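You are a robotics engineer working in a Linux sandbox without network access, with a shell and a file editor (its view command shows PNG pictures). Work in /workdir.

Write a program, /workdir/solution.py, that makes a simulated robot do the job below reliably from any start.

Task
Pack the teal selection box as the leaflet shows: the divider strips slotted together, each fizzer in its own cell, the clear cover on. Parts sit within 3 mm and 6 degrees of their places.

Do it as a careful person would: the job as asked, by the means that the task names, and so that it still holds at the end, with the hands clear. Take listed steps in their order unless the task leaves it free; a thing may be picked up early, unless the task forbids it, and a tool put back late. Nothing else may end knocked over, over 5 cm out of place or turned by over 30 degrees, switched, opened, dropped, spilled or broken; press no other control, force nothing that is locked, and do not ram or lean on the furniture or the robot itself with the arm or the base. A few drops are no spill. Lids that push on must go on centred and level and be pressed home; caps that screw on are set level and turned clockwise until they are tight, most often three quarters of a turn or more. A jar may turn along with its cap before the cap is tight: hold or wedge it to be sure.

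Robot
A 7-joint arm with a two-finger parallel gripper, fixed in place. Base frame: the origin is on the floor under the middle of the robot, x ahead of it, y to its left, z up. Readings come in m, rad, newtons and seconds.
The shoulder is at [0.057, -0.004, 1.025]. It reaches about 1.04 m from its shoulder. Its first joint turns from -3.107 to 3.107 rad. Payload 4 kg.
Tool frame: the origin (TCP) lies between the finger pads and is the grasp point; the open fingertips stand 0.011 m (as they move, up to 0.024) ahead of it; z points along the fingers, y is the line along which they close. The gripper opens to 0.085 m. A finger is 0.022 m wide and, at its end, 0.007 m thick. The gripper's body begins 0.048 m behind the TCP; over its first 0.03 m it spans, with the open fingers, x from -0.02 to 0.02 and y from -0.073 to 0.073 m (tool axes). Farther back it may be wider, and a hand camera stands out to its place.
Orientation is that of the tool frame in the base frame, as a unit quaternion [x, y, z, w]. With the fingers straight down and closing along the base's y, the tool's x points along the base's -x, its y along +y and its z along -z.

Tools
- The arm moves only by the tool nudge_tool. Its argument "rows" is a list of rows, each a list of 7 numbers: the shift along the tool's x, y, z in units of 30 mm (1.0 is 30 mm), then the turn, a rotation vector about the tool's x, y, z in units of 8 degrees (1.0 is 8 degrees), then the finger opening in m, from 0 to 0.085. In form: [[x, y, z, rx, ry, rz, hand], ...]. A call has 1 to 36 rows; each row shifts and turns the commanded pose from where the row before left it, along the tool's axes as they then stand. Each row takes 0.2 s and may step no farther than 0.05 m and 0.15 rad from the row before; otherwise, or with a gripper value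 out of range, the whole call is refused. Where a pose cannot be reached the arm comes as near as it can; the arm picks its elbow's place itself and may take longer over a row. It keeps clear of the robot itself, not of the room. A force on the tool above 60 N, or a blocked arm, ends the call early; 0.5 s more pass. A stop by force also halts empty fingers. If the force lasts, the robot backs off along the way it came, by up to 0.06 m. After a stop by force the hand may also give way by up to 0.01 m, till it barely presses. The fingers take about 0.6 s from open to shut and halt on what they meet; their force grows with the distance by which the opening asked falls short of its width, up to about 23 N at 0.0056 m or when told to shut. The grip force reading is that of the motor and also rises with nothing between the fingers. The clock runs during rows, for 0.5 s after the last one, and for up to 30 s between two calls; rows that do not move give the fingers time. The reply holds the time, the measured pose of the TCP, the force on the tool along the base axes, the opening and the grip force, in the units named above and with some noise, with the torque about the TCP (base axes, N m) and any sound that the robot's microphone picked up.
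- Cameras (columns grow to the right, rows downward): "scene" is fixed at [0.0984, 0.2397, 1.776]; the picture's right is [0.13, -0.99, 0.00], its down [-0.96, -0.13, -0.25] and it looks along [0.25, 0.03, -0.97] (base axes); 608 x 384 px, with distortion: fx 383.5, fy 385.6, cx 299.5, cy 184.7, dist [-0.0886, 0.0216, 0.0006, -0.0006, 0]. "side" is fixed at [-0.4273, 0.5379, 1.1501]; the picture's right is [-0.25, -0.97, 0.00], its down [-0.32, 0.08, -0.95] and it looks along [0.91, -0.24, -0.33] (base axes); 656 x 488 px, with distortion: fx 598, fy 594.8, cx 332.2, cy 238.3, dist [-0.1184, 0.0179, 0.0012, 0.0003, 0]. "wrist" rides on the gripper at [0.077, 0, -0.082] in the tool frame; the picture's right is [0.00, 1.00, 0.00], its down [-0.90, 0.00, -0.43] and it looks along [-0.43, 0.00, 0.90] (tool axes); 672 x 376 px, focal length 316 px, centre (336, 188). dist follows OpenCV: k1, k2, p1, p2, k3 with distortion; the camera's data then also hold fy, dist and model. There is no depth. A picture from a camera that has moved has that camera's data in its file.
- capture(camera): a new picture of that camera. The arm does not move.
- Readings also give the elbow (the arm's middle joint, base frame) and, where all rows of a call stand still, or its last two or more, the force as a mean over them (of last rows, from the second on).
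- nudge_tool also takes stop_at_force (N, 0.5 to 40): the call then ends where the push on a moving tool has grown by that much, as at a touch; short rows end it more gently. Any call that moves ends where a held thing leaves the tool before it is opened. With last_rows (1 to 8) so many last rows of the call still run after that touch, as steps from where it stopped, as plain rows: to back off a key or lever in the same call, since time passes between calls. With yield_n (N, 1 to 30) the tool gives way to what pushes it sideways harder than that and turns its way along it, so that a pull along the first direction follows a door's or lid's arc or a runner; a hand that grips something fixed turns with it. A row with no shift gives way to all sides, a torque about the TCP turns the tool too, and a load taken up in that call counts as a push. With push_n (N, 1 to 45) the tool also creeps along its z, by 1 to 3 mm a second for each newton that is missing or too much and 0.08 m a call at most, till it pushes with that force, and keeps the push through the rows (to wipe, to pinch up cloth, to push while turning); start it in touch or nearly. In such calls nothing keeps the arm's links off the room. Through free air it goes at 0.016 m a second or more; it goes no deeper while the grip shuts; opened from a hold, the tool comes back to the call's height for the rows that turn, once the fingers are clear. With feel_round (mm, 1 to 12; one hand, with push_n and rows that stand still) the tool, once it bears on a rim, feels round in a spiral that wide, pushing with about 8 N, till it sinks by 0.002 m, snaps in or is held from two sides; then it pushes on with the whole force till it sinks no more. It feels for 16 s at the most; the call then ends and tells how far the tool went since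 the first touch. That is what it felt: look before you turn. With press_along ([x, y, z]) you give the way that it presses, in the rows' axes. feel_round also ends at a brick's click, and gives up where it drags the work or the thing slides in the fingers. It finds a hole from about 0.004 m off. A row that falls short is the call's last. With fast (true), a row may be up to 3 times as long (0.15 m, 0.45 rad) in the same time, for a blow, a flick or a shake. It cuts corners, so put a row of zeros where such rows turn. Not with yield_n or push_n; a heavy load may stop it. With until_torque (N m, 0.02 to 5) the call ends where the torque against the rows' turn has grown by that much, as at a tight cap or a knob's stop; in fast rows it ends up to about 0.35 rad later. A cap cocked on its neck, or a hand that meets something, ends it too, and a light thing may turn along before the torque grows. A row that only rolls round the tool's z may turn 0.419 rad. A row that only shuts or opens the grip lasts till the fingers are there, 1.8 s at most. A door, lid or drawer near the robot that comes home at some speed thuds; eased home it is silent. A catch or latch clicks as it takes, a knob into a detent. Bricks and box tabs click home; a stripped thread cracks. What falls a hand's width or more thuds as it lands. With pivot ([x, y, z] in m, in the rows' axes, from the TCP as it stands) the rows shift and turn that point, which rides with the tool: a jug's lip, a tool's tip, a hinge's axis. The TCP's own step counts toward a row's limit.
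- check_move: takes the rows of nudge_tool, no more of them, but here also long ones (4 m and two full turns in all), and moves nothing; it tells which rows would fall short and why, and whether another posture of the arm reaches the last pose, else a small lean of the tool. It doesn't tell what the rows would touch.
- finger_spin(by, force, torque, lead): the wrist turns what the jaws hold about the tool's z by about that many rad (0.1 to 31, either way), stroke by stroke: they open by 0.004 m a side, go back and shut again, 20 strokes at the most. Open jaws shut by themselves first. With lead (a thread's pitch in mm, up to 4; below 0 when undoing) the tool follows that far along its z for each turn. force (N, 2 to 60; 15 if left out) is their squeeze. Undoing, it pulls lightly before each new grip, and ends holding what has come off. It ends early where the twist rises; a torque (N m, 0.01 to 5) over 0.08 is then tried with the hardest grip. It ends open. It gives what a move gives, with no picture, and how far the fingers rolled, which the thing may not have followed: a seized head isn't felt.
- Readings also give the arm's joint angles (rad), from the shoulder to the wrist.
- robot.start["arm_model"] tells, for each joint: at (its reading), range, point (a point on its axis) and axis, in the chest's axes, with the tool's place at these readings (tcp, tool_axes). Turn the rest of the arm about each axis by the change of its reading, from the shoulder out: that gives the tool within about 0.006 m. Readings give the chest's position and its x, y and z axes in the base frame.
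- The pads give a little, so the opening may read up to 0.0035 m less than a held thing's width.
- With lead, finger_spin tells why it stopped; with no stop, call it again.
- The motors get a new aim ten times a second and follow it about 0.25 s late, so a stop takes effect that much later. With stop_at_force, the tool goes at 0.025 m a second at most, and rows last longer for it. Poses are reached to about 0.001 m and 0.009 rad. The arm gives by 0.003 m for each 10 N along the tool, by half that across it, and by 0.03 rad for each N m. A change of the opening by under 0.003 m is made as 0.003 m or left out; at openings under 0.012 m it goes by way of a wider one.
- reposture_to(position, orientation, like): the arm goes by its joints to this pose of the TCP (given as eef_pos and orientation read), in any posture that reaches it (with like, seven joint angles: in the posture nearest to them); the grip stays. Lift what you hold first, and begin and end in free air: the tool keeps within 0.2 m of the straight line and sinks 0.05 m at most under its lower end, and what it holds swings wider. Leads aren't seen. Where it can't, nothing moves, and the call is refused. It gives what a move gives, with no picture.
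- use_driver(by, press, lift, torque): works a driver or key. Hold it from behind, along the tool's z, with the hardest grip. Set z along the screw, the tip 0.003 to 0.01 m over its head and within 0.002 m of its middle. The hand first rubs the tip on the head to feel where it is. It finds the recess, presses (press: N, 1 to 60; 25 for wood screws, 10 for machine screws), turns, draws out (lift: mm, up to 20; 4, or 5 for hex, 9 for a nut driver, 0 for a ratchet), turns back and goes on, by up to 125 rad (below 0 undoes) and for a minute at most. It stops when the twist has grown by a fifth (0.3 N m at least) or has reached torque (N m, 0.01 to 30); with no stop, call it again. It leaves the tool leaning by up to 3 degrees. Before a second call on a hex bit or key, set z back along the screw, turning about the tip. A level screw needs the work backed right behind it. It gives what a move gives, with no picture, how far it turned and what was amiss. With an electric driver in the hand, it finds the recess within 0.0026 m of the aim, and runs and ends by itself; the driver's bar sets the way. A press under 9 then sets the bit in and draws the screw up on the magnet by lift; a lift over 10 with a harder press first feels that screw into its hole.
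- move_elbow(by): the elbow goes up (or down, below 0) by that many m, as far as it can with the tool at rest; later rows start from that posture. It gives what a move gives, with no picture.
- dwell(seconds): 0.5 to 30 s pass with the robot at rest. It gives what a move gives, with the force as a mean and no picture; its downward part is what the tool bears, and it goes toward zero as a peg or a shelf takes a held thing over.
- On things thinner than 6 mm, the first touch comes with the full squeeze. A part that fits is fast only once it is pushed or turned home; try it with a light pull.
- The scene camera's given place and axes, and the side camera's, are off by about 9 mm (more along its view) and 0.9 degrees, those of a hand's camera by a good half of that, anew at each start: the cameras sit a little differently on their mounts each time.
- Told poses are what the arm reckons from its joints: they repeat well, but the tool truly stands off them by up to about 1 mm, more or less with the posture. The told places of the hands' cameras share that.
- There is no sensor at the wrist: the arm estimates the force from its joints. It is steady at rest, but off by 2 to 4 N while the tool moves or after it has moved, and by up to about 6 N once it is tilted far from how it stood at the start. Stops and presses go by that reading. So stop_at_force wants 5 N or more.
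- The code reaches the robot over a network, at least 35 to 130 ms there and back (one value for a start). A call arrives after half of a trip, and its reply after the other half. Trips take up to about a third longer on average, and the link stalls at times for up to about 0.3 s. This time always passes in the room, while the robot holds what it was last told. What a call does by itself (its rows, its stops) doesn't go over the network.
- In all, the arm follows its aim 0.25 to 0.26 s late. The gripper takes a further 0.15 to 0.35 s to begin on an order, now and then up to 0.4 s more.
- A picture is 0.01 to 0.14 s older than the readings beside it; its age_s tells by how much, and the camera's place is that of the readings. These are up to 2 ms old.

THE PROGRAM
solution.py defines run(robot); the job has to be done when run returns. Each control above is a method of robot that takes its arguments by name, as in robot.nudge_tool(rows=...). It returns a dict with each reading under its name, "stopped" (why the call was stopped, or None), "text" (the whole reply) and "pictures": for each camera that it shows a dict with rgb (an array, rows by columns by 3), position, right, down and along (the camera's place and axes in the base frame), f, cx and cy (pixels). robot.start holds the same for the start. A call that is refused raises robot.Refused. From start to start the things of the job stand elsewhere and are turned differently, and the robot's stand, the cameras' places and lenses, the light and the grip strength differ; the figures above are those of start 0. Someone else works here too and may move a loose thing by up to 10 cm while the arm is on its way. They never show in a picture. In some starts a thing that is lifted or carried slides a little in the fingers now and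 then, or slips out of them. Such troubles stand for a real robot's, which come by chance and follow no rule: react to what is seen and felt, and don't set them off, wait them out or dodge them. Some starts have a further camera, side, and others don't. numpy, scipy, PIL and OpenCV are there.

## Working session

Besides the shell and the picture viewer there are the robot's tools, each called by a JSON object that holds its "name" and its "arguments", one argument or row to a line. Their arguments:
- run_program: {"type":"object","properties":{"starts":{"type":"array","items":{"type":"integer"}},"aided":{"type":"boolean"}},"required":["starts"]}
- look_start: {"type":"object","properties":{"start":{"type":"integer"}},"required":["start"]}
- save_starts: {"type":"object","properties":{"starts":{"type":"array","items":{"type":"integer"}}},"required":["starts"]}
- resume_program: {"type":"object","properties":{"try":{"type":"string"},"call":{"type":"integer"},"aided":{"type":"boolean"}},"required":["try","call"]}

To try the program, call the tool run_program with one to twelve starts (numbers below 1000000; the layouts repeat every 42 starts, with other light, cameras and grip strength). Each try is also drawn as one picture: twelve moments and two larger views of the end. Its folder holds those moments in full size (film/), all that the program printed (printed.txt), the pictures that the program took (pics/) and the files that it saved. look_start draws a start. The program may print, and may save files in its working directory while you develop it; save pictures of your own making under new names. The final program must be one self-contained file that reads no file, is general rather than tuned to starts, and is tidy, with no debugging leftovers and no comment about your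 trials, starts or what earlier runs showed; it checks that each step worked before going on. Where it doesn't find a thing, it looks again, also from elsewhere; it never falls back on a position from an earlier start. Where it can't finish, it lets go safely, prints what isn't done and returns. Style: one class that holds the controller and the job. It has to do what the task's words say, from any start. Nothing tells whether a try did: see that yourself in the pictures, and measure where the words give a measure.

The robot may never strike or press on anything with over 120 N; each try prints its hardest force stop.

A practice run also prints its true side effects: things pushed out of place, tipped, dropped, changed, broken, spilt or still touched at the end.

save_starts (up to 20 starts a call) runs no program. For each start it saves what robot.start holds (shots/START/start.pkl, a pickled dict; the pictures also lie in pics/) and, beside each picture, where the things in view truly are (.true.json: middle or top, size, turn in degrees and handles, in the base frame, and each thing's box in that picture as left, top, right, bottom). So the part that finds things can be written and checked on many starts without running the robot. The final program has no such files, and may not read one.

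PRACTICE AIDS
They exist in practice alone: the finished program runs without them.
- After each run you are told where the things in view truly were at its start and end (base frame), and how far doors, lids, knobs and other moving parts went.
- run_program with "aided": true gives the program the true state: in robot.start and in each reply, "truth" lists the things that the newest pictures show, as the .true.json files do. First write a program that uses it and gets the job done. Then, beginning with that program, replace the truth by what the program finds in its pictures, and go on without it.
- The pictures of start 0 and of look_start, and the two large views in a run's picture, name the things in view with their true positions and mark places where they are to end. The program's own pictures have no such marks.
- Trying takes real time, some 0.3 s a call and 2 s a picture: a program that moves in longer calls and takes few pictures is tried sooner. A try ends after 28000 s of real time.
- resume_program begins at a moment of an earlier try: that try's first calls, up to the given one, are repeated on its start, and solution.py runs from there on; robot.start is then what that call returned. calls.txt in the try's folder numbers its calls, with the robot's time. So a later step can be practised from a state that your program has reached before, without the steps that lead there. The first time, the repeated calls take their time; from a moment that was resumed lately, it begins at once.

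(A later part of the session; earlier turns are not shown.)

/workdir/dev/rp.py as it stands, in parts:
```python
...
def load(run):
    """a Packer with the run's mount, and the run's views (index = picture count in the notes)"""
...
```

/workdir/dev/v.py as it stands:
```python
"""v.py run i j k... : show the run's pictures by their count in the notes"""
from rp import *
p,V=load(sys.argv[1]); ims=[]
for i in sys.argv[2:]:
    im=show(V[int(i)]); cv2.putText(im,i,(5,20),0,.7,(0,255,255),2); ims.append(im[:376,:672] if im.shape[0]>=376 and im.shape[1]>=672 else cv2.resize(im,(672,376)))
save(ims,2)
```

{"name": "run_program", "arguments": {
  "starts": [2048,2049,2050,2052,2055,2056,2021,2022,2023,2027,2029,1006],
  "aided": true
}}

```text
start 2048: the program ran to its end; ended at 589 s after 357 calls; force stops 0; side effects: none; picture: runs/029_start2048/film.png
truly, at the start (base frame, m): selection box middle [0.505, 0.332, 0.754], turned -45.0 degrees; long divider strip middle [0.638, 0.112, 0.758], turned -45.0 degrees; selection box cover middle [0.694, 0.168, 0.774], turned -45.0 degrees; short divider strip middle [0.578, 0.139, 0.758], turned -45.0 degrees; short divider strip middle [0.665, 0.053, 0.758], turned -45.0 degrees; short divider strip middle [0.605, 0.079, 0.758], turned -45.0 degrees; heart fizzer middle [0.144, 0.544, 0.759], turned 163.0 degrees; star fizzer middle [0.395, 0.451, 0.763], turned 44.0 degrees; egg fizzer middle [0.2, 0.468, 0.76], turned -35.0 degrees; round fizzer middle [0.321, 0.626, 0.76], turned -148.0 degrees; clover fizzer middle [0.349, 0.527, 0.763], turned -40.0 degrees; flower fizzer middle [0.346, 0.411, 0.763], turned 137.0 degrees; square fizzer middle [0.234, 0.602, 0.763], turned -9.0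 degrees; hexagon fizzer middle [0.253, 0.445, 0.763], turned -1.0 degrees; fizzer board middle [0.298, 0.515, 0.744], turned -40.0 degrees
truly, at the end (base frame, m): selection box middle [0.505, 0.332, 0.754], turned -44.0 degrees; long divider strip middle [0.504, 0.332, 0.755], turned -44.0 degrees; selection box cover middle [0.504, 0.333, 0.774], turned -44.0 degrees; short divider strip middle [0.504, 0.332, 0.755], turned 46.0 degrees; short divider strip middle [0.467, 0.368, 0.755], turned 46.0 degrees; short divider strip middle [0.542, 0.296, 0.755], turned 46.0 degrees; heart fizzer middle [0.466, 0.403, 0.76], turned -43.0 degrees; star fizzer middle [0.504, 0.369, 0.76], turned 28.0 degrees; egg fizzer middle [0.541, 0.333, 0.76], turned -43.0 degrees; round fizzer middle [0.579, 0.297, 0.76], turned -134.0 degrees; clover fizzer middle [0.43, 0.367, 0.76], turned -45.0 degrees; flower fizzer middle [0.469, 0.331, 0.76], turned 136.0 degrees; square fizzer middle [0.505, 0.295, 0.76], turned -45.0 degrees; hexagon fizzer middle [0.543, 0.259, 0.76], turned 17.0 degrees; leaflet middle [0.63, 0.475, 0.873], turned -45.0 degrees; strip and cover board middle [0.666, 0.14, 0.748], turned -45.0 degrees
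truly, parts that move: kitchen scale tare button slides from 0 (shut) to 2 (open) mm: -0 at the start, -0 to -0 on the way, -0 at the end
The box is packed.
real 777 s, cpu 26 s, 103 pictures

start 2049: the program ran to its end; ended at 719 s after 452 calls; force stops 0; side effects: none; picture: runs/029_start2049/film.png
truly, at the start (base frame, m): selection box middle [0.492, 0.339, 0.754], turned -42.0 degrees; long divider strip middle [0.619, 0.104, 0.758], turned -45.0 degrees; selection box cover middle [0.675, 0.16, 0.774], turned -45.0 degrees; short divider strip middle [0.56, 0.131, 0.758], turned -45.0 degrees; short divider strip middle [0.646, 0.044, 0.758], turned -45.0 degrees; short divider strip middle [0.586, 0.071, 0.758], turned -45.0 degrees; heart fizzer middle [0.291, 0.456, 0.763], turned -42.0 degrees; star fizzer middle [0.421, 0.493, 0.763], turned -119.0 degrees; egg fizzer middle [0.366, 0.44, 0.763], turned -107.0 degrees; round fizzer middle [0.305, 0.573, 0.763], turned -43.0 degrees; clover fizzer middle [0.351, 0.53, 0.763], turned -43.0 degrees; flower fizzer middle [0.318, 0.35, 0.756], turned -34.0 degrees; square fizzer middle [0.379, 0.577, 0.76], turned -60.0 degrees; hexagon fizzer middle [0.25, 0.493, 0.763], turned 106.0 degrees; strip and cover board middle [0.647, 0.132, 0.748], turned -45.0 degrees; leaflet middle [0.63, 0.475, 0.873], turned -45.0 degrees
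truly, at the end (base frame, m): selection box middle [0.49, 0.338, 0.754], turned -42.0 degrees; long divider strip middle [0.49, 0.338, 0.755], turned -42.0 degrees; selection box cover middle [0.49, 0.338, 0.774], turned -42.0 degrees; short divider strip middle [0.49, 0.338, 0.755], turned 48.0 degrees; short divider strip middle [0.451, 0.373, 0.755], turned 48.0 degrees; short divider strip middle [0.528, 0.303, 0.755], turned 48.0 degrees; heart fizzer middle [0.449, 0.409, 0.76], turned -42.0 degrees; star fizzer middle [0.49, 0.375, 0.76], turned -113.0 degrees; egg fizzer middle [0.527, 0.339, 0.76], turned -45.0 degrees; round fizzer middle [0.566, 0.306, 0.76], turned -52.0 degrees; clover fizzer middle [0.414, 0.37, 0.76], turned -42.0 degrees; flower fizzer middle [0.453, 0.336, 0.76], turned -41.0 degrees; square fizzer middle [0.491, 0.301, 0.76], turned -132.0 degrees; hexagon fizzer middle [0.531, 0.267, 0.76], turned 79.0 degrees; leaflet middle [0.63, 0.475, 0.873], turned -45.0 degrees; strip and cover board middle [0.647, 0.132, 0.748], turned -45.0 degrees
truly, parts that move: mould lid turns from 0 (shut) to 172 (open) degrees: -0 at the start, -0 to -0 on the way, -0 at the end; kitchen scale tare button slides from 0 (shut) to 2 (open) mm: -0 at the start, -0 to -0 on the way, -0 at the end
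The box is packed.
real 948 s, cpu 44 s, 128 pictures

start 2050: the program ran to its end; ended at 604 s after 379 calls; force stops 0; side effects: none; picture: runs/029_start2050/film.png
truly, at the start (base frame, m): selection box middle [0.601, 0.375, 0.754], turned -45.0 degrees; long divider strip middle [0.732, 0.138, 0.758], turned -44.0 degrees; selection box cover middle [0.787, 0.194, 0.774], turned -44.0 degrees; short divider strip middle [0.672, 0.164, 0.758], turned -44.0 degrees; short divider strip middle [0.759, 0.079, 0.758], turned -44.0 degrees; short divider strip middle [0.7, 0.105, 0.758], turned -44.0 degrees; heart fizzer middle [0.348, 0.509, 0.763], turned 56.0 degrees; star fizzer middle [0.471, 0.476, 0.763], turned 105.0 degrees; egg fizzer middle [0.238, 0.568, 0.76], turned 155.0 degrees; round fizzer middle [0.355, 0.584, 0.763], turned -151.0 degrees; clover fizzer middle [0.446, 0.563, 0.763], turned 59.0 degrees; flower fizzer middle [0.436, 0.389, 0.76], turned -50.0 degrees; square fizzer middle [0.324, 0.637, 0.763], turned 120.0 degrees; hexagon fizzer middle [0.298, 0.536, 0.763], turned -3.0 degrees
truly, at the end (base frame, m): selection box middle [0.601, 0.375, 0.754], turned -44.0 degrees; long divider strip middle [0.601, 0.375, 0.755], turned -44.0 degrees; selection box cover middle [0.602, 0.375, 0.774], turned -44.0 degrees; short divider strip middle [0.601, 0.375, 0.755], turned 46.0 degrees; short divider strip middle [0.564, 0.412, 0.755], turned 46.0 degrees; short divider strip middle [0.638, 0.339, 0.755], turned 46.0 degrees; heart fizzer middle [0.563, 0.447, 0.76], turned -45.0 degrees; star fizzer middle [0.599, 0.412, 0.76], turned 99.0 degrees; egg fizzer middle [0.638, 0.377, 0.76], turned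 -46.0 degrees; round fizzer middle [0.676, 0.34, 0.76], turned -162.0 degrees; clover fizzer middle [0.526, 0.41, 0.76], turned 46.0 degrees; flower fizzer middle [0.564, 0.375, 0.76], turned -44.0 degrees; square fizzer middle [0.601, 0.339, 0.76], turned 134.0 degrees; hexagon fizzer middle [0.637, 0.302, 0.76], turned 15.0 degrees; leaflet middle [0.737, 0.508, 0.873], turned -45.0 degrees; strip and cover board middle [0.76, 0.167, 0.748], turned -44.0 degrees
truly, parts that move: kitchen scale tare button slides from 0 (shut) to 2 (open) mm: -0 at the start, -0 to -0 on the way, -0 at the end
The box is packed.
real 787 s, cpu 27 s, 107 pictures

start 2052: the program ran to its end; ended at 598 s after 368 calls; force stops 0; side effects: none; picture: runs/029_start2052/film.png
truly, at the start (base frame, m): selection box middle [0.468, 0.301, 0.754], turned -40.0 degrees; long divider strip middle [0.6, 0.065, 0.758], turned -42.0 degrees; selection box cover middle [0.653, 0.124, 0.774], turned -42.0 degrees; short divider strip middle [0.539, 0.089, 0.758], turned -42.0 degrees; short divider strip middle [0.63, 0.007, 0.758], turned -42.0 degrees; short divider strip middle [0.569, 0.031, 0.758], turned -42.0 degrees; heart fizzer middle [0.222, 0.399, 0.763], turned -158.0 degrees; star fizzer middle [0.332, 0.508, 0.763], turned -74.0 degrees; egg fizzer middle [0.136, 0.489, 0.763], turned 28.0 degrees; round fizzer middle [0.308, 0.57, 0.76], turned -30.0 degrees; clover fizzer middle [0.276, 0.445, 0.763], turned -93.0 degrees; flower fizzer middle [0.197, 0.545, 0.763], turned -154.0 degrees; square fizzer middle [0.167, 0.427, 0.76], turned -153.0 degrees; hexagon fizzer middle [0.208, 0.468, 0.763], turned -45.0 degrees; fizzer board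 middle [0.26, 0.475, 0.744], turned -45.0 degrees; leaflet middle [0.595, 0.44, 0.873], turned -45.0 degrees
truly, at the end (base frame, m): selection box middle [0.468, 0.3, 0.754], turned -40.0 degrees; long divider strip middle [0.468, 0.3, 0.755], turned -40.0 degrees; selection box cover middle [0.468, 0.299, 0.774], turned -40.0 degrees; short divider strip middle [0.468, 0.3, 0.755], turned 50.0 degrees; short divider strip middle [0.428, 0.333, 0.755], turned 50.0 degrees; short divider strip middle [0.508, 0.267, 0.755], turned 50.0 degrees; heart fizzer middle [0.425, 0.369, 0.76], turned -39.0 degrees; star fizzer middle [0.467, 0.338, 0.76], turned -108.0 degrees; egg fizzer middle [0.504, 0.304, 0.76], turned -40.0 degrees; round fizzer middle [0.544, 0.27, 0.76], turned -41.0 degrees; clover fizzer middle [0.391, 0.331, 0.76], turned -130.0 degrees; flower fizzer middle [0.431, 0.297, 0.76], turned -160.0 degrees; square fizzer middle [0.471, 0.264, 0.76], turned 142.0 degrees; hexagon fizzer middle [0.511, 0.23, 0.76], turned -40.0 degrees; leaflet middle [0.595, 0.44, 0.873], turned -45.0 degrees; strip and cover board middle [0.627, 0.095, 0.748], turned -42.0 degrees
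truly, parts that move: mould lid turns from 0 (shut) to 172 (open) degrees: -0 at the start, -0 to -0 on the way, -0 at the end; kitchen scale tare button slides from 0 (shut) to 2 (open) mm: -0 at the start, -0 to -0 on the way, -0 at the end
The box is packed.
real 784 s, cpu 30 s, 107 pictures

start 2055: the program ran to its end; ended at 580 s after 357 calls; force stops 0; side effects: none; picture: runs/029_start2055/film.png
truly, at the start (base frame, m): selection box middle [0.49, 0.342, 0.754], turned -44.0 degrees; long divider strip middle [0.638, 0.112, 0.758], turned -45.0 degrees; selection box cover middle [0.694, 0.168, 0.774], turned -45.0 degrees; short divider strip middle [0.578, 0.139, 0.758], turned -45.0 degrees; short divider strip middle [0.665, 0.052, 0.758], turned -45.0 degrees; short divider strip middle [0.605, 0.079, 0.758], turned -45.0 degrees; heart fizzer middle [0.403, 0.485, 0.763], turned -122.0 degrees; star fizzer middle [0.358, 0.45, 0.763], turned -130.0 degrees; egg fizzer middle [0.15, 0.546, 0.761], turned -85.0 degrees; round fizzer middle [0.291, 0.46, 0.763], turned 85.0 degrees; clover fizzer middle [0.234, 0.527, 0.763], turned -137.0 degrees; flower fizzer middle [0.332, 0.352, 0.76], turned 84.0 degrees; square fizzer middle [0.309, 0.582, 0.763], turned 4.0 degrees; hexagon fizzer middle [0.201, 0.465, 0.763], turned 49.0 degrees; leaflet middle [0.631, 0.475, 0.873], turned -45.0 degrees; fizzer board middle [0.284, 0.503, 0.744], turned -40.0 degrees
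truly, at the end (base frame, m): selection box middle [0.49, 0.341, 0.754], turned -44.0 degrees; long divider strip middle [0.49, 0.341, 0.755], turned -44.0 degrees; selection box cover middle [0.489, 0.341, 0.774], turned -44.0 degrees; short divider strip middle [0.49, 0.341, 0.755], turned 46.0 degrees; short divider strip middle [0.453, 0.377, 0.755], turned 46.0 degrees; short divider strip middle [0.528, 0.305, 0.755], turned 46.0 degrees; heart fizzer middle [0.451, 0.414, 0.76], turned -45.0 degrees; star fizzer middle [0.492, 0.378, 0.76], turned -119.0 degrees; egg fizzer middle [0.526, 0.341, 0.76], turned -46.0 degrees; round fizzer middle [0.565, 0.306, 0.76], turned 61.0 degrees; clover fizzer middle [0.415, 0.376, 0.76], turned -135.0 degrees; flower fizzer middle [0.453, 0.34, 0.76], turned 77.0 degrees; square fizzer middle [0.49, 0.304, 0.76], turned -43.0 degrees; hexagon fizzer middle [0.526, 0.267, 0.76], turned 17.0 degrees; leaflet middle [0.631, 0.475, 0.873], turned -45.0 degrees; fizzer board middle [0.284, 0.503, 0.744], turned -40.0 degrees
truly, parts that move: mould lid turns from 0 (shut) to 172 (open) degrees: -0 at the start, -0 to -0 on the way, -0 at the end; kitchen scale tare button slides from 0 (shut) to 2 (open) mm: -0 at the start, -0 to -0 on the way, -0 at the end
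The box is packed.
real 777 s, cpu 26 s, 106 pictures

start 2056: the program ran to its end; ended at 592 s after 369 calls; force stops 0; side effects: none; picture: runs/029_start2056/film.png
truly, at the start (base frame, m): selection box middle [0.589, 0.35, 0.754], turned -34.0 degrees; long divider strip middle [0.751, 0.116, 0.758], turned -47.0 degrees; selection box cover middle [0.809, 0.169, 0.774], turned -47.0 degrees; short divider strip middle [0.693, 0.145, 0.758], turned -47.0 degrees; short divider strip middle [0.775, 0.055, 0.758], turned -47.0 degrees; short divider strip middle [0.717, 0.085, 0.758], turned -47.0 degrees; heart fizzer middle [0.39, 0.504, 0.763], turned -42.0 degrees; star fizzer middle [0.495, 0.526, 0.763], turned -42.0 degrees; egg fizzer middle [0.282, 0.562, 0.763], turned 23.0 degrees; round fizzer middle [0.316, 0.495, 0.76], turned -155.0 degrees; clover fizzer middle [0.355, 0.702, 0.762], turned 125.0 degrees; flower fizzer middle [0.441, 0.445, 0.763], turned 168.0 degrees; square fizzer middle [0.335, 0.626, 0.763], turned -10.0 degrees; hexagon fizzer middle [0.386, 0.583, 0.763], turned -57.0 degrees; fizzer board middle [0.396, 0.557, 0.744], turned -42.0 degrees; leaflet middle [0.736, 0.511, 0.873], turned -45.0 degrees
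truly, at the end (base frame, m): selection box middle [0.587, 0.35, 0.754], turned -34.0 degrees; long divider strip middle [0.587, 0.35, 0.755], turned -34.0 degrees; selection box cover middle [0.588, 0.351, 0.774], turned -34.0 degrees; short divider strip middle [0.587, 0.35, 0.755], turned 56.0 degrees; short divider strip middle [0.544, 0.379, 0.755], turned 56.0 degrees; short divider strip middle [0.631, 0.321, 0.755], turned 56.0 degrees; heart fizzer middle [0.538, 0.414, 0.76], turned -34.0 degrees; star fizzer middle [0.58, 0.388, 0.76], turned -35.0 degrees; egg fizzer middle [0.624, 0.358, 0.76], turned -34.0 degrees; round fizzer middle [0.667, 0.33, 0.76], turned -110.0 degrees; clover fizzer middle [0.508, 0.371, 0.76], turned 145.0 degrees; flower fizzer middle [0.551, 0.342, 0.76], turned 146.0 degrees; square fizzer middle [0.594, 0.314, 0.76], turned -32.0 degrees; hexagon fizzer middle [0.638, 0.285, 0.76], turned -34.0 degrees; leaflet middle [0.736, 0.511, 0.873], turned -45.0 degrees; fizzer board middle [0.396, 0.557, 0.744], turned -42.0 degrees
truly, parts that move: kitchen scale tare button slides from 0 (shut) to 2 (open) mm: -0 at the start, -0 to -0 on the way, -0 at the end
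The box is packed.
real 805 s, cpu 26 s, 105 pictures

start 2021: the program ran to its end; ended at 614 s after 377 calls; force stops 0; side effects: none; picture: runs/029_start2021/film.png
truly, at the start (base frame, m): selection box middle [0.498, 0.306, 0.754], turned -51.0 degrees; long divider strip middle [0.673, 0.077, 0.758], turned -45.0 degrees; selection box cover middle [0.729, 0.133, 0.774], turned -45.0 degrees; short divider strip middle [0.614, 0.103, 0.758], turned -45.0 degrees; short divider strip middle [0.7, 0.017, 0.758], turned -45.0 degrees; short divider strip middle [0.641, 0.044, 0.758], turned -45.0 degrees; heart fizzer middle [0.195, 0.476, 0.76], turned -63.0 degrees; star fizzer middle [0.376, 0.566, 0.759], turned -95.0 degrees; egg fizzer middle [0.284, 0.613, 0.763], turned 81.0 degrees; round fizzer middle [0.274, 0.433, 0.763], turned 142.0 degrees; clover fizzer middle [0.355, 0.493, 0.763], turned -55.0 degrees; flower fizzer middle [0.32, 0.379, 0.763], turned -38.0 degrees; square fizzer middle [0.405, 0.431, 0.763], turned -50.0 degrees; hexagon fizzer middle [0.261, 0.515, 0.763], turned -12.0 degrees; strip and cover board middle [0.701, 0.105, 0.748], turned -45.0 degrees; leaflet middle [0.666, 0.44, 0.873], turned -45.0 degrees
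truly, at the end (base frame, m): selection box middle [0.499, 0.306, 0.754], turned -50.0 degrees; long divider strip middle [0.499, 0.306, 0.755], turned -50.0 degrees; selection box cover middle [0.499, 0.307, 0.774], turned -50.0 degrees; short divider strip middle [0.499, 0.306, 0.755], turned 40.0 degrees; short divider strip middle [0.466, 0.346, 0.755], turned 40.0 degrees; short divider strip middle [0.532, 0.266, 0.755], turned 40.0 degrees; heart fizzer middle [0.469, 0.382, 0.76], turned -50.0 degrees; star fizzer middle [0.506, 0.342, 0.76], turned -121.0 degrees; egg fizzer middle [0.537, 0.304, 0.76], turned -52.0 degrees; round fizzer middle [0.57, 0.263, 0.76], turned 114.0 degrees; clover fizzer middle [0.429, 0.35, 0.76], turned -50.0 degrees; flower fizzer middle [0.462, 0.309, 0.76], turned -51.0 degrees; square fizzer middle [0.495, 0.269, 0.76], turned -49.0 degrees; hexagon fizzer middle [0.529, 0.23, 0.76], turned -51.0 degrees; leaflet middle [0.666, 0.44, 0.873], turned -45.0 degrees; fizzer board middle [0.303, 0.494, 0.744], turned -55.0 degrees
truly, parts that move: mould lid turns from 0 (shut) to 172 (open) degrees: -0 at the start, -0 to -0 on the way, -0 at the end; kitchen scale tare button slides from 0 (shut) to 2 (open) mm: -0 at the start, -0 to -0 on the way, -0 at the end
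The box is packed.
real 792 s, cpu 26 s, 109 pictures

start 2022: the program ran to its end; ended at 594 s after 354 calls; force stops 0; side effects: none; picture: runs/029_start2022/film.png
truly, at the start (base frame, m): selection box middle [0.465, 0.323, 0.754], turned -49.0 degrees; long divider strip middle [0.635, 0.086, 0.758], turned -44.0 degrees; selection box cover middle [0.69, 0.142, 0.774], turned -44.0 degrees; short divider strip middle [0.575, 0.112, 0.758], turned -44.0 degrees; short divider strip middle [0.662, 0.026, 0.758], turned -44.0 degrees; short divider strip middle [0.602, 0.053, 0.758], turned -44.0 degrees; heart fizzer middle [0.302, 0.39, 0.763], turned -97.0 degrees; star fizzer middle [0.359, 0.575, 0.76], turned 40.0 degrees; egg fizzer middle [0.231, 0.557, 0.763], turned -158.0 degrees; round fizzer middle [0.298, 0.561, 0.763], turned -50.0 degrees; clover fizzer middle [0.338, 0.513, 0.763], turned -50.0 degrees; flower fizzer middle [0.347, 0.432, 0.763], turned -180.0 degrees; square fizzer middle [0.275, 0.627, 0.763], turned 133.0 degrees; hexagon fizzer middle [0.212, 0.488, 0.763], turned -103.0 degrees; fizzer board middle [0.286, 0.51, 0.744], turned -50.0 degrees; kitchen scale tare button middle [0.302, 0.712, 0.759], slid to -0.0 (shut 0.0, open 0.002)
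truly, at the end (base frame, m): selection box middle [0.465, 0.322, 0.754], turned -48.0 degrees; long divider strip middle [0.465, 0.322, 0.755], turned -48.0 degrees; selection box cover middle [0.465, 0.322, 0.774], turned -48.0 degrees; short divider strip middle [0.465, 0.322, 0.755], turned 42.0 degrees; short divider strip middle [0.43, 0.361, 0.755], turned 42.0 degrees; short divider strip middle [0.5, 0.283, 0.755], turned 42.0 degrees; heart fizzer middle [0.432, 0.397, 0.76], turned -47.0 degrees; star fizzer middle [0.468, 0.36, 0.76], turned 24.0 degrees; egg fizzer middle [0.502, 0.32, 0.76], turned -44.0 degrees; round fizzer middle [0.537, 0.282, 0.76], turned -59.0 degrees; clover fizzer middle [0.394, 0.363, 0.76], turned -48.0 degrees; flower fizzer middle [0.428, 0.325, 0.76], turned -167.0 degrees; square fizzer middle [0.462, 0.285, 0.76], turned 133.0 degrees; hexagon fizzer middle [0.497, 0.246, 0.76], turned -108.0 degrees; leaflet middle [0.657, 0.447, 0.873], turned -45.0 degrees; fizzer board middle [0.286, 0.51, 0.744], turned -50.0 degrees
truly, parts that move: kitchen scale tare button slides from 0 (shut) to 2 (open) mm: -0 at the start, -0 to -0 on the way, -0 at the end; mould lid turns from 0 (shut) to 172 (open) degrees: -0 at the start, -0 to -0 on the way, -0 at the end
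The box is packed.
real 779 s, cpu 26 s, 103 pictures

start 2023: the program ran to its end; ended at 572 s after 360 calls; force stops 0; side effects: none; picture: runs/029_start2023/film.png
truly, at the start (base frame, m): selection box middle [0.545, 0.264, 0.754], turned -51.0 degrees; long divider strip middle [0.691, 0.027, 0.758], turned -45.0 degrees; selection box cover middle [0.747, 0.083, 0.774], turned -45.0 degrees; short divider strip middle [0.632, 0.054, 0.758], turned -45.0 degrees; short divider strip middle [0.718, -0.032, 0.758], turned -45.0 degrees; short divider strip middle [0.659, -0.006, 0.758], turned -45.0 degrees; heart fizzer middle [0.347, 0.401, 0.763], turned -48.0 degrees; star fizzer middle [0.454, 0.413, 0.763], turned -48.0 degrees; egg fizzer middle [0.254, 0.42, 0.76], turned -58.0 degrees; round fizzer middle [0.416, 0.536, 0.76], turned 158.0 degrees; clover fizzer middle [0.41, 0.459, 0.763], turned -48.0 degrees; flower fizzer middle [0.36, 0.307, 0.76], turned -141.0 degrees; square fizzer middle [0.349, 0.57, 0.763], turned -127.0 degrees; hexagon fizzer middle [0.322, 0.472, 0.763], turned 166.0 degrees; fizzer board middle [0.358, 0.453, 0.744], turned -48.0 degrees; kitchen scale tare button middle [0.372, 0.641, 0.759], slid to -0.0 (shut 0.0, open 0.002)
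truly, at the end (base frame, m): selection box middle [0.545, 0.262, 0.754], turned -51.0 degrees; long divider strip middle [0.545, 0.262, 0.755], turned -51.0 degrees; selection box cover middle [0.545, 0.263, 0.774], turned -51.0 degrees; short divider strip middle [0.545, 0.262, 0.755], turned 39.0 degrees; short divider strip middle [0.513, 0.303, 0.755], turned 39.0 degrees; short divider strip middle [0.578, 0.222, 0.755], turned 38.0 degrees; heart fizzer middle [0.516, 0.34, 0.76], turned -51.0 degrees; star fizzer middle [0.552, 0.3, 0.76], turned -49.0 degrees; egg fizzer middle [0.582, 0.258, 0.76], turned -51.0 degrees; round fizzer middle [0.616, 0.218, 0.76], turned 144.0 degrees; clover fizzer middle [0.476, 0.307, 0.76], turned -50.0 degrees; flower fizzer middle [0.509, 0.266, 0.76], turned -171.0 degrees; square fizzer middle [0.541, 0.226, 0.76], turned -142.0 degrees; hexagon fizzer middle [0.574, 0.185, 0.76], turned 127.0 degrees; leaflet middle [0.701, 0.405, 0.873], turned -45.0 degrees; fizzer board middle [0.358, 0.453, 0.744], turned -48.0 degrees
truly, parts that move: kitchen scale tare button slides from 0 (shut) to 2 (open) mm: -0 at the start, -0 to -0 on the way, -0 at the end; mould lid turns from 0 (shut) to 172 (open) degrees: -0 at the start, -0 to -0 on the way, -0 at the end
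The box is packed.
real 763 s, cpu 32 s, 105 pictures

start 2027: the program ran to its end; ended at 582 s after 368 calls; force stops 0; side effects: none; picture: runs/029_start2027/film.png
truly, at the start (base frame, m): selection box middle [0.568, 0.323, 0.754], turned -50.0 degrees; long divider strip middle [0.711, 0.088, 0.758], turned -44.0 degrees; selection box cover middle [0.766, 0.145, 0.774], turned -44.0 degrees; short divider strip middle [0.651, 0.114, 0.758], turned -44.0 degrees; short divider strip middle [0.739, 0.029, 0.758], turned -44.0 degrees; short divider strip middle [0.679, 0.055, 0.758], turned -44.0 degrees; heart fizzer middle [0.417, 0.6, 0.76], turned 35.0 degrees; star fizzer middle [0.498, 0.479, 0.763], turned -121.0 degrees; egg fizzer middle [0.35, 0.385, 0.759], turned 87.0 degrees; round fizzer middle [0.331, 0.577, 0.763], turned 164.0 degrees; clover fizzer middle [0.418, 0.518, 0.763], turned -45.0 degrees; flower fizzer middle [0.403, 0.414, 0.763], turned -45.0 degrees; square fizzer middle [0.266, 0.56, 0.763], turned 25.0 degrees; hexagon fizzer middle [0.314, 0.503, 0.763], turned -45.0 degrees; fizzer board middle [0.366, 0.511, 0.744], turned -45.0 degrees
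truly, at the end (base frame, m): selection box middle [0.567, 0.323, 0.754], turned -51.0 degrees; long divider strip middle [0.568, 0.323, 0.755], turned -51.0 degrees; selection box cover middle [0.567, 0.324, 0.774], turned -51.0 degrees; short divider strip middle [0.567, 0.323, 0.755], turned 39.0 degrees; short divider strip middle [0.535, 0.364, 0.755], turned 38.0 degrees; short divider strip middle [0.6, 0.283, 0.755], turned 39.0 degrees; heart fizzer middle [0.539, 0.4, 0.76], turned -52.0 degrees; star fizzer middle [0.573, 0.36, 0.76], turned -122.0 degrees; egg fizzer middle [0.604, 0.319, 0.76], turned -49.0 degrees; round fizzer middle [0.637, 0.28, 0.76], turned 142.0 degrees; clover fizzer middle [0.498, 0.367, 0.76], turned -52.0 degrees; flower fizzer middle [0.531, 0.327, 0.76], turned -51.0 degrees; square fizzer middle [0.563, 0.287, 0.76], turned 38.0 degrees; hexagon fizzer middle [0.596, 0.247, 0.76], turned -52.0 degrees; leaflet middle [0.701, 0.475, 0.873], turned -45.0 degrees; strip and cover board middle [0.738, 0.117, 0.748], turned -44.0 degrees
truly, parts that move: mould lid turns from 0 (shut) to 172 (open) degrees: -0 at the start, -0 to -0 on the way, -0 at the end; kitchen scale tare button slides from 0 (shut) to 2 (open) mm: -0 at the start, -0 to -0 on the way, -0 at the end
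The box is packed.
real 756 s, cpu 26 s, 105 pictures

start 2029: the program ran to its end; ended at 748 s after 453 calls; force stops 0; side effects: none; picture: runs/029_start2029/film.png
truly, at the start (base frame, m): selection box middle [0.485, 0.329, 0.754], turned -41.0 degrees; long divider strip middle [0.662, 0.149, 0.758], turned -47.0 degrees; selection box cover middle [0.802, 0.133, 0.772], turned 134.0 degrees; short divider strip middle [0.604, 0.178, 0.759], turned -47.0 degrees; short divider strip middle [0.687, 0.089, 0.759], turned -47.0 degrees; short divider strip middle [0.629, 0.117, 0.759], turned -47.0 degrees; heart fizzer middle [0.206, 0.526, 0.756], turned -47.0 degrees; star fizzer middle [0.446, 0.514, 0.763], turned 15.0 degrees; egg fizzer middle [0.269, 0.548, 0.763], turned 172.0 degrees; round fizzer middle [0.338, 0.598, 0.763], turned -45.0 degrees; clover fizzer middle [0.358, 0.53, 0.763], turned -51.0 degrees; flower fizzer middle [0.377, 0.436, 0.763], turned 53.0 degrees; square fizzer middle [0.299, 0.441, 0.76], turned -138.0 degrees; hexagon fizzer middle [0.292, 0.696, 0.76], turned -53.0 degrees; strip and cover board middle [0.691, 0.176, 0.748], turned -47.0 degrees
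truly, at the end (base frame, m): selection box middle [0.485, 0.329, 0.754], turned -41.0 degrees; long divider strip middle [0.485, 0.329, 0.755], turned -41.0 degrees; selection box cover middle [0.485, 0.329, 0.774], turned 139.0 degrees; short divider strip middle [0.485, 0.329, 0.755], turned 49.0 degrees; short divider strip middle [0.445, 0.363, 0.755], turned 49.0 degrees; short divider strip middle [0.525, 0.295, 0.755], turned 49.0 degrees; heart fizzer middle [0.444, 0.398, 0.76], turned -40.0 degrees; star fizzer middle [0.481, 0.369, 0.76], turned 32.0 degrees; egg fizzer middle [0.522, 0.332, 0.76], turned -40.0 degrees; round fizzer middle [0.561, 0.299, 0.76], turned -56.0 degrees; clover fizzer middle [0.41, 0.361, 0.76], turned -42.0 degrees; flower fizzer middle [0.448, 0.326, 0.76], turned 78.0 degrees; square fizzer middle [0.487, 0.293, 0.76], turned -130.0 degrees; hexagon fizzer middle [0.526, 0.258, 0.76], turned -40.0 degrees; leaflet middle [0.666, 0.511, 0.873], turned -45.0 degrees; strip and cover board middle [0.692, 0.177, 0.748], turned -47.0 degrees
truly, parts that move: kitchen scale tare button slides from 0 (shut) to 2 (open) mm: -0 at the start, -0 to -0 on the way, -0 at the end
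The box is packed.
real 966 s, cpu 42 s, 129 pictures

start 1006: the program ran to its end; ended at 595 s after 366 calls; force stops 0; side effects: none; picture: runs/029_start1006/film.png
truly, at the start (base frame, m): selection box middle [0.589, 0.35, 0.754], turned -34.0 degrees; long divider strip middle [0.751, 0.116, 0.758], turned -47.0 degrees; selection box cover middle [0.809, 0.169, 0.774], turned -47.0 degrees; short divider strip middle [0.693, 0.145, 0.758], turned -47.0 degrees; short divider strip middle [0.775, 0.055, 0.758], turned -47.0 degrees; short divider strip middle [0.717, 0.085, 0.758], turned -47.0 degrees; heart fizzer middle [0.39, 0.504, 0.763], turned -42.0 degrees; star fizzer middle [0.495, 0.526, 0.763], turned -42.0 degrees; egg fizzer middle [0.282, 0.562, 0.763], turned 23.0 degrees; round fizzer middle [0.316, 0.495, 0.76], turned -155.0 degrees; clover fizzer middle [0.355, 0.702, 0.762], turned 125.0 degrees; flower fizzer middle [0.441, 0.445, 0.763], turned 168.0 degrees; square fizzer middle [0.335, 0.626, 0.763], turned -10.0 degrees; hexagon fizzer middle [0.386, 0.583, 0.763], turned -57.0 degrees; strip and cover board middle [0.78, 0.143, 0.748], turned -47.0 degrees
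truly, at the end (base frame, m): selection box middle [0.589, 0.35, 0.754], turned -34.0 degrees; long divider strip middle [0.59, 0.35, 0.755], turned -34.0 degrees; selection box cover middle [0.59, 0.35, 0.774], turned -34.0 degrees; short divider strip middle [0.589, 0.35, 0.755], turned 56.0 degrees; short divider strip middle [0.546, 0.379, 0.755], turned 56.0 degrees; short divider strip middle [0.633, 0.321, 0.755], turned 56.0 degrees; heart fizzer middle [0.54, 0.414, 0.76], turned -35.0 degrees; star fizzer middle [0.583, 0.387, 0.76], turned -37.0 degrees; egg fizzer middle [0.625, 0.356, 0.76], turned -31.0 degrees; round fizzer middle [0.669, 0.328, 0.76], turned -124.0 degrees; clover fizzer middle [0.511, 0.371, 0.76], turned 145.0 degrees; flower fizzer middle [0.553, 0.343, 0.76], turned 145.0 degrees; square fizzer middle [0.596, 0.313, 0.76], turned -35.0 degrees; hexagon fizzer middle [0.638, 0.284, 0.76], turned -34.0 degrees; leaflet middle [0.736, 0.511, 0.873], turned -45.0 degrees; fizzer board middle [0.396, 0.557, 0.744], turned -42.0 degrees
truly, parts that move: kitchen scale tare button slides from 0 (shut) to 2 (open) mm: -0 at the start, -0 to -0 on the way, -0 at the end
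The box is packed.
real 770 s, cpu 25 s, 105 pictures
```

```bash
cd /workdir; python3 dev/endacc.py 029; for d in runs/029_*; do echo "$d: $(grep -c ' LOST ' $d/notes.txt) lost, $(grep -c ' missed ' $d/notes.txt) missed, $(grep -c 'set down' $d/notes.txt) setdown, $(grep -c ' short ' $d/notes.txt) short, $(grep -c SOUND $d/notes.txt) sounds, $(grep -c UNTWIST $d/notes.txt) untw"; done; grep -h SOUND runs/029_*/notes.txt | cut -d' ' -f2- | sort | uniq -c | sort -rn | head -5 | cut -c1-200;  grep -h STOP runs/029_*/notes.txt | cut -d':' -f2- | cut -c1-70| sort | uniq -c
```

```text
029_start1006 hea 1.6/-1 sta 0.9/-3 egg 1.5/3 rou 0.6/0 clo 1.6/-1 flo 0.6/-1 squ 0.6/-1 hex 0.9/0 sel 1.0/0
029_start2021 hea 0.6/0 sta 2.0/1 egg 1.3/-2 rou 0.6/0 clo 1.4/0 flo 0.1/-1 squ 0.4/1 hex 0.8/-1 sel 1.0/0
029_start2022 hea 0.2/1 sta 1.5/0 egg 0.4/4 rou 0.3/0 clo 1.2/0 flo 1.4/1 squ 0.7/1 hex 0.6/0 sel 0.0/0
029_start2023 hea 1.4/0 sta 1.5/2 egg 0.5/0 rou 1.3/0 clo 1.3/1 flo 1.1/0 squ 0.9/-1 hex 0.6/-2 sel 1.0/0
029_start2027 hea 1.3/-1 sta 1.1/1 egg 0.5/2 rou 1.0/0 clo 0.7/-1 flo 1.1/0 squ 0.9/-1 hex 1.4/-1 sel 1.0/0
029_start2029 hea 1.8/1 sta 1.8/1 egg 0.1/1 rou 1.2/0 clo 1.5/-1 flo 0.1/-1 squ 1.1/1 hex 0.5/1 sel 0.0/0
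029_start2048 hea 1.6/1 sta 1.6/0 egg 1.1/1 rou 0.5/0 clo 0.5/-1 flo 1.1/0 squ 0.3/-1 hex 0.4/1 sel 1.4/0
029_start2049 hea 0.2/0 sta 0.6/1 egg 1.3/-3 rou 0.6/0 clo 0.6/0 flo 0.3/1 squ 0.6/0 hex 1.2/1 sel 0.0/0
029_start2050 hea 0.7/-1 sta 0.2/-1 egg 1.0/-2 rou 0.5/0 clo 0.5/0 flo 1.0/0 squ 1.2/-2 hex 1.7/-1 sel 1.0/0
029_start2052 hea 0.7/1 sta 1.5/4 egg 1.0/0 rou 0.8/0 clo 1.2/0 flo 0.6/0 squ 1.0/2 hex 0.5/0 sel 1.0/0
029_start2055 hea 0.8/-1 sta 1.1/-3 egg 1.5/-2 rou 0.5/0 clo 0.5/-1 flo 0.1/1 squ 0.3/1 hex 1.9/1 sel 1.0/0
029_start2056 hea 1.6/0 sta 1.2/-1 egg 0.8/0 rou 1.7/0 clo 0.8/-1 flo 0.7/0 squ 0.6/2 hex 1.3/0 sel 1.4/0
runs/029_start1006: 0 lost, 0 missed, 0 setdown, 0 short, 0 sounds, 1 untw
runs/029_start2021: 0 lost, 0 missed, 0 setdown, 2 short, 0 sounds, 0 untw
runs/029_start2022: 0 lost, 0 missed, 0 setdown, 0 short, 0 sounds, 0 untw
runs/029_start2023: 0 lost, 0 missed, 0 setdown, 0 short, 0 sounds, 0 untw
runs/029_start2027: 0 lost, 0 missed, 0 setdown, 0 short, 0 sounds, 0 untw
runs/029_start2029: 3 lost, 1 missed, 0 setdown, 4 short, 0 sounds, 0 untw
runs/029_start2048: 0 lost, 0 missed, 0 setdown, 0 short, 0 sounds, 0 untw
runs/029_start2049: 1 lost, 0 missed, 0 setdown, 2 short, 0 sounds, 0 untw
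runs/029_start2050: 0 lost, 0 missed, 0 setdown, 0 short, 0 sounds, 0 untw
runs/029_start2052: 1 lost, 0 missed, 0 setdown, 1 short, 0 sounds, 0 untw
runs/029_start2055: 0 lost, 0 missed, 0 setdown, 0 short, 0 sounds, 0 untw
runs/029_start2056: 0 lost, 0 missed, 0 setdown, 1 short, 0 sounds, 0 untw
      3  the force on the tool changed by as much as was asked; the commanded 
     10  the held thing left the tool; the commanded pose is now the measured 
```

```bash
cd /workdir; grep -n -B2 -A1 -E "left the tool| missed " runs/029_start2029/notes.txt | cut -c1-210 | head -50; echo; for s in 2021 2049 2052 2056; do echo == $s; grep -B1 -A2 -E "left the tool" runs/029_start$s/notes.txt | cut -c1-150; done
```

```text
8-30/13 at grasp <0.2 0.3 -0.2 | 0.05 0.11 0.20>
9-31/13 gripped long strip <661.7 148.4 769.7 | 0.12 -0.00 -46.72> 0.0023 0.0030 19.00 <-33.2 0.0 11.9 | 179.95 -0.31 0.17> | true-est [0.30 0.50 -0.70] yaw -0.3 tilt 0/0.1
10:34/13 STOP stopped in row 12: the held thing left the tool; the commanded pose is now the measured one
11-34/13 short <0.6 0.9 -0.7 | -0.05 -0.11 -0.06> [0.72 0.74 0.21 1.43 -0.17 0.98 -1.18]
--
36-77/25 at grasp <-0.3 0.7 0.4 | 0.05 0.11 0.23>
37-78/25 gripped middle strip <603.8 176.6 770.2 | 0.24 0.47 -46.18> 0.0023 0.0030 19.10 <18.3 0.0 11.4 | 179.95 -0.36 0.17> | true-est [0.30 1.30 -0.20] yaw -0.8 tilt 0/0.5
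38:79/25 STOP stopped in row 4: the held thing left the tool; the commanded pose is now the measured one
39-79/25 short <-0.4 0.6 -0.3 | 0.07 -0.41 -0.28> [0.50 0.87 0.30 1.39 -0.29 0.93 -0.94]
--
64-124/37 at grasp <-0.6 -0.4 -0.0 | 0.11 -0.05 0.06>
65-125/37 gripped left strip <687.4 88.9 769.8 | -0.12 0.00 -46.71> 0.0023 0.0030 20.00 <18.6 0.0 11.8 | 179.89 -0.09 -0.07> | true-est [0.60 0.10 0.20] yaw -0.3 tilt 0/0.1
66:127/37 STOP stopped in row 1: the held thing left the tool; the commanded pose is now the measured one
67-127/37 short <-30.3 345.2 39.8 | 0.08 0.18 96.16> [0.34 0.98 0.41 1.11 -0.37 1.12 -0.76]
--
195-349/96 short <-0.0 -1.2 -7.5 | -0.22 -0.02 -0.22> [1.27 0.74 0.29 1.70 -0.29 0.70 -0.0840]
196-349/96 at grasp <-0.0 -1.2 -7.5 | -0.22 -0.02 -0.22>
197:349/96 missed 0.0441 0.0309
198-359/99 fits [[0 0.94 0.96] [0 0.94 0.96] [0 0.94 0.96] [180 0.97 0.88] [180 0.97 0.88] [11 0.81 0.78] [20 0.79 0.76]]

== 2021
175/51 at grasp <-0.0 0.4 0.6 | -0.12 -0.11 -0.22>
176/51 STOP stopped in row 2: the held thing left the tool; the commanded pose is now the measured one
177/51 STOP stopped in row 3: the held thing left the tool; the commanded pose is now the measured one
177/51 short <-0.1 0.3 -0.7 | -0.02 -0.11 -0.28> [0.82 0.87 0.30 1.41 -0.29 0.91 -0.68]
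181/52 box 0.98 <0.8 0.2 -0.0 | 0.00 0.00 -0.11>
--
186/53 at grasp <-0.4 -0.2 0.3 | 0.10 -0.13 -0.07>
187/53 STOP stopped in row 2: the held thing left the tool; the commanded pose is now the measured one
188/53 STOP stopped in row 3: the held thing left the tool; the commanded pose is now the measured one
188/53 short <-0.2 0.3 0.1 | 0.14 0.21 0.16> [0.59 0.86 -0.11 1.42 0.11 0.87 -0.98]
192/54 box 0.95 <-0.1 -0.3 -0.0 | 0.00 -0.00 0.02>
== 2049
99/31 gripped right strip <586.4 71.1 769.6 | 0.00 0.00 -44.90> 0.0024 0.0030 15.60 <17.9 -0.0 11.4 | 179.96 -0.20 0.17> | true-est [-0.40 -0.10 0.40]
101/31 STOP stopped in row 8: the held thing left the tool; the commanded pose is now the measured one
101/31 short <-70.5 110.3 -0.0 | 0.39 0.01 56.36> [0.39 0.69 0.13 1.54 -0.11 0.92 -0.37]
102/31 LOST right strip <550.8 164.6 847.2 | -179.02 13.65 0.18>
== 2052
130/40 gripped heart fizzer <221.9 397.3 763.1 | -0.00 -0.00 -157.81> 0.0332 0.0331 36.40 <-0.4 1.0 28.2 | 0.06 179.62 -0.25> | true-est [0.50 0.80 -0
132/40 STOP stopped in row 11: the held thing left the tool; the commanded pose is now the measured one
132/40 short <-0.5 0.5 0.4 | -0.12 -0.12 -0.25> [0.87 0.63 -0.11 1.72 0.0860 0.79 0.57]
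133/40 LOST heart fizzer <335.3 381.6 835.6 | -125.93 -128.45 -0.18>
== 2056
```

```bash
cd /workdir; sed -n '/^16[0-9]\/4[89]/,/^20[0-9]\//p' runs/029_start2021/notes.txt | cut -c1-200 | head -32; python3 - <<'E'
import pickle,numpy as np
L=pickle.load(open('/workdir/runs/029_start2021/log.pkl','rb'))['log']
for i in list(range(174,179))+list(range(185,190)):
    n,k,o=L[i]; print(i+1,n,len(k.get('rows',[])),k['rows'][-1][6] if 'rows' in k else '',o.get('grip_width'),o.get('finger_force'),o.get('ft_force'),(o['stopped'] or '')[:50])
E
cd dev; python3 t35.py 029 | tail -2
```

```text
161/48 at grasp <0.9 0.1 -0.1 | -0.16 -0.10 -0.15>
162/48 gripped star fizzer <374.1 566.4 759.1 | -2.30 16.83 47.38> 0.0368 0.0367 37.40 <-0.8 1.6 27.5 | -179.15 -0.21 -15.52> | true-est [3.10 -1.50 -0.30] yaw 0.6 tilt 16/16.5
165/49 held star fizzer <502.1 343.5 806.6 | -0.25 0.07 21.76> 1 <0.0 0.0 0.0 | 0.00 0.00 0.00> | true-est [2.40 -2.90 1.40] yaw 0.2 tilt 0/0.2
165/49 box 0.99 <-0.1 0.3 -0.0 | -0.00 0.00 0.02>
167/49 placed <1.2 1.0 -5.7 | 0.13 -0.09 0.16> <0.1 1.0 0.3 | 0.13 -0.09 0.16>
171/50 box 0.99 <0.3 -0.1 -0.0 | 0.00 -0.00 0.06>
171/50 check star fizzer 0.98
171/50 misplacement star fizzer <506.2 343.7 760.0 | 0.00 -0.00 -44.27> <2.4 3.2 0.0 | -0.00 0.00 5.78> | true-est [0.70 -1.90 0.00] yaw 0.3 tilt 0/0.0
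171/50 grasp 2.05 <506.0 342.2 789.9 | -179.53 12.98 -0.00> <0.0 -1.6 29.9 | 171.19 55.62 0.00> [0.0367 0.0497 True]
173/51 before grasp star fizzer <506.3 343.2 760.0 | 0.00 -0.00 -43.91> 0.88 <0.4 -0.3 -0.0 | -0.00 0.00 0.37> | true-est [0.60 -1.40 0.00] yaw -0.1 tilt 0/0.0
175/51 at grasp <-0.0 0.4 0.6 | -0.12 -0.11 -0.22>
176/51 STOP stopped in row 2: the held thing left the tool; the commanded pose is now the measured one
177/51 STOP stopped in row 3: the held thing left the tool; the commanded pose is now the measured one
177/51 short <-0.1 0.3 -0.7 | -0.02 -0.11 -0.28> [0.82 0.87 0.30 1.41 -0.29 0.91 -0.68]
181/52 box 0.98 <0.8 0.2 -0.0 | 0.00 0.00 -0.11>
181/52 check star fizzer 0.99
181/52 misplacement star fizzer <505.2 343.9 760.0 | 0.00 -0.00 -47.74> <0.8 2.3 0.0 | -0.00 0.00 2.42> | true-est [0.70 -2.00 0.00] yaw -0.3 tilt 0/0.0
181/52 grasp 2.04 <504.8 342.4 789.9 | -179.06 18.41 -0.00> <0.0 -1.6 29.9 | 171.19 55.62 0.00> [0.0367 0.0497 True]
184/53 before grasp star fizzer <505.3 343.8 760.0 | 0.00 -0.00 -47.43> 0.78 <0.2 0.0 0.0 | -0.00 0.00 0.31> | true-est [0.50 -1.90 0.00] yaw -0.6 tilt 0/0.0
186/53 at grasp <-0.4 -0.2 0.3 | 0.10 -0.13 -0.07>
187/53 STOP stopped in row 2: the held thing left the tool; the commanded pose is now the measured one
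188/53 STOP stopped in row 3: the held thing left the tool; the commanded pose is now the measured one
188/53 short <-0.2 0.3 0.1 | 0.14 0.21 0.16> [0.59 0.86 -0.11 1.42 0.11 0.87 -0.98]
192/54 box 0.95 <-0.1 -0.3 -0.0 | 0.00 -0.00 0.02>
192/54 check star fizzer 0.98
192/54 misplacement star fizzer <503.9 342.7 760.0 | 0.00 -0.00 -48.48> <1.0 0.9 0.0 | 0.00 -0.00 1.66> | true-est [0.90 -1.80 0.00] yaw -0.5 tilt 0/0.0
199/57 fits [[0 0.87 0.90] [0 0.87 0.90] [0 0.87 0.90] [0 0.87 0.90] [0 0.87 0.90] [0 0.87 0.90] [0 0.87 0.90]]
199/57 fizzer egg fizzer <283.8 613.7 762.7 | 0.00 -0.00 83.01> 0.87 | true-est [0.20 -0.70 0.30] yaw -2.0 tilt 0/0.0
199/57 misplacement egg fizzer <283.8 613.7 762.7 | 0.00 -0.00 83.01> <-400.0 5.5 2.7 | -0.00 0.00 133.15> | true-est [0.20 -0.70 0.30] yaw -2.0 tilt 0/0.0
199/57 grasp 1.39 <283.8 613.7 790.8 | -10.97 -179.67 -0.00> <-0.0 0.0 28.1 | -127.28 -127.28 0.00> [0.0303 0.0433 True]
202/58 before grasp egg fizzer <283.5 613.4 762.7 | 0.00 -0.00 82.56> 0.96 <-0.3 0.2 0.0 | -0.00 -0.00 -0.45> | true-est [0.50 -0.40 0.30] yaw -1.6 tilt 0/0.0
175 nudge_tool 6 0.04973409883941568 0.0504 0.1 [1.2, -0.2, 1.5] 
176 nudge_tool 2 0.03473409883941568 0.04 2.4 [0.7, 0.6, 0.4] stopped in row 2: the held thing left the tool; th
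177 nudge_tool 3 0.03473409883941568 0.0365 3.3 [-0.3, 0.9, 0.8] stopped in row 3: the held thing left the tool; th
178 nudge_tool 2 0.04373409883941568 0.0435 0.0 [0.1, -0.1, 0.0] 
179 nudge_tool 4 0.04373409883941568 0.0435 0.2 [-0.2, -0.5, -1.2] 
186 nudge_tool 6 0.04973409883941569 0.0499 0.0 [0.0, 0.5, 0.0] 
187 nudge_tool 2 0.03473409883941569 0.0445 2.1 [-0.4, 1.4, 0.8] stopped in row 2: the held thing left the tool; th
188 nudge_tool 3 0.03473409883941569 0.0365 4.5 [0.5, 1.0, -0.5] stopped in row 3: the held thing left the tool; th
189 nudge_tool 2 0.04373409883941569 0.044 0.0 [0.6, 0.9, -0.5] 
190 nudge_tool 4 0.04373409883941569 0.044 0.0 [1.0, -0.4, -1.2] 
16 corrections
heart 2.8/0>0.7/0; heart 2.1/1>0.2/0; star 4.0/6>2.4/2; star 2.4/2>1.3/2; star 2.5/4>1.5/0; heart 6.1/2>0.6/0; heart 2.1/3>0.4/0; star 1.7/5>1.0/2; star 3.4/4>1.4/0; star 0.2/5>1.4/0; star 0.4/5>0.4/0; egg 0.6/12>0.7/2; clover 2.6/0>0.6/0; egg 0.6/10>0.6/0; heart 6.9/1>1.0/1; egg 1.7/13>0.8/0
```

```bash
cd /workdir; ls -d runs/*start92; for d in runs/*start92; do tail -8 $d/notes.txt | cut -c1-200; cat $d/printed.txt; done; cat dev/expo.py; cd dev; r=$(ls -d ../runs/*start92 | tail -1 | sed 's/.*runs.//; s/start//'); python3 v.py $r 2 3 5 8
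```

```text
runs/016_start92
43/19 strip long strip <620.2 299.8 769.5 | 0.00 0.00 -53.13> 0.0323 <1.4 0.0 0.0 | 0.00 0.00 0.00> | true-est [156.80 -200.80 -0.50] yaw 7.1 tilt 0/0.0
45/20 rack 0.34 <654.5 254.7 769.5 | 0.00 0.00 -53.13>
47/21 rack 0.45 <619.3 300.9 769.5 | 0.00 0.00 -53.13>
47/21 cover spot cover <821.7 164.9 747.5 | 0.00 0.00 3.00> 0.0516 | true-est [12.30 -11.90 0.00] yaw -49.0 tilt 0/0.0
49/22 strip long strip <617.7 303.0 769.5 | -0.00 -0.00 -53.13> 0.0333 <-2.6 -0.0 0.0 | 0.00 -0.00 0.00> | true-est [159.30 -204.00 -0.50] yaw 7.1 tilt 0/0.0
51/23 rack 0.33 <788.9 107.1 769.5 | 0.00 0.00 -45.63>
53/24 rack 0.45 <620.5 299.7 769.5 | 0.00 0.00 -53.13>
53/24 cover spot cover <831.7 154.9 747.5 | 0.00 0.00 132.00> 0.14 | true-est [2.30 -1.90 0.00] yaw 2.0 tilt 0/0.0
Stopped because the long strip could not be seated. Not in place: long strip, middle strip, left strip, right strip, heart fizzer, star fizzer, egg fizzer, round fizzer, clover fizzer, flower fizzer, square fizzer, hexagon fizzer, cover.
real 121 s, cpu 17 s, 24 pictures
import glob,cv2,numpy as np,os
rows=[]
for d in glob.glob('/workdir/shots/*'):
    n=int(d.split('/')[-1]); w=cv2.imread(d+'/pics/000_wrist.png').astype(float); s=cv2.imread(d+'/pics/000_scene.png').astype(float)
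    red=(w[...,2]>2.0*w[...,1])&(w[...,2]>30); red2=(s[...,2]>2.5*s[...,1])&(s[...,2]>30)
    rows.append((np.median(w[...,2][red]) if red.sum()>500 else -1,n,n%42,w.mean(),(w.min(2)>245).mean(),np.median(s[...,2][red2]),s.mean()))
rows.sort()
print(len(rows))
for r in rows[:12]+rows[-25:]: print('red %.0f start %d layout %d mean %.0f sat %.2f | scene red %.0f mean %.0f'%r)
```

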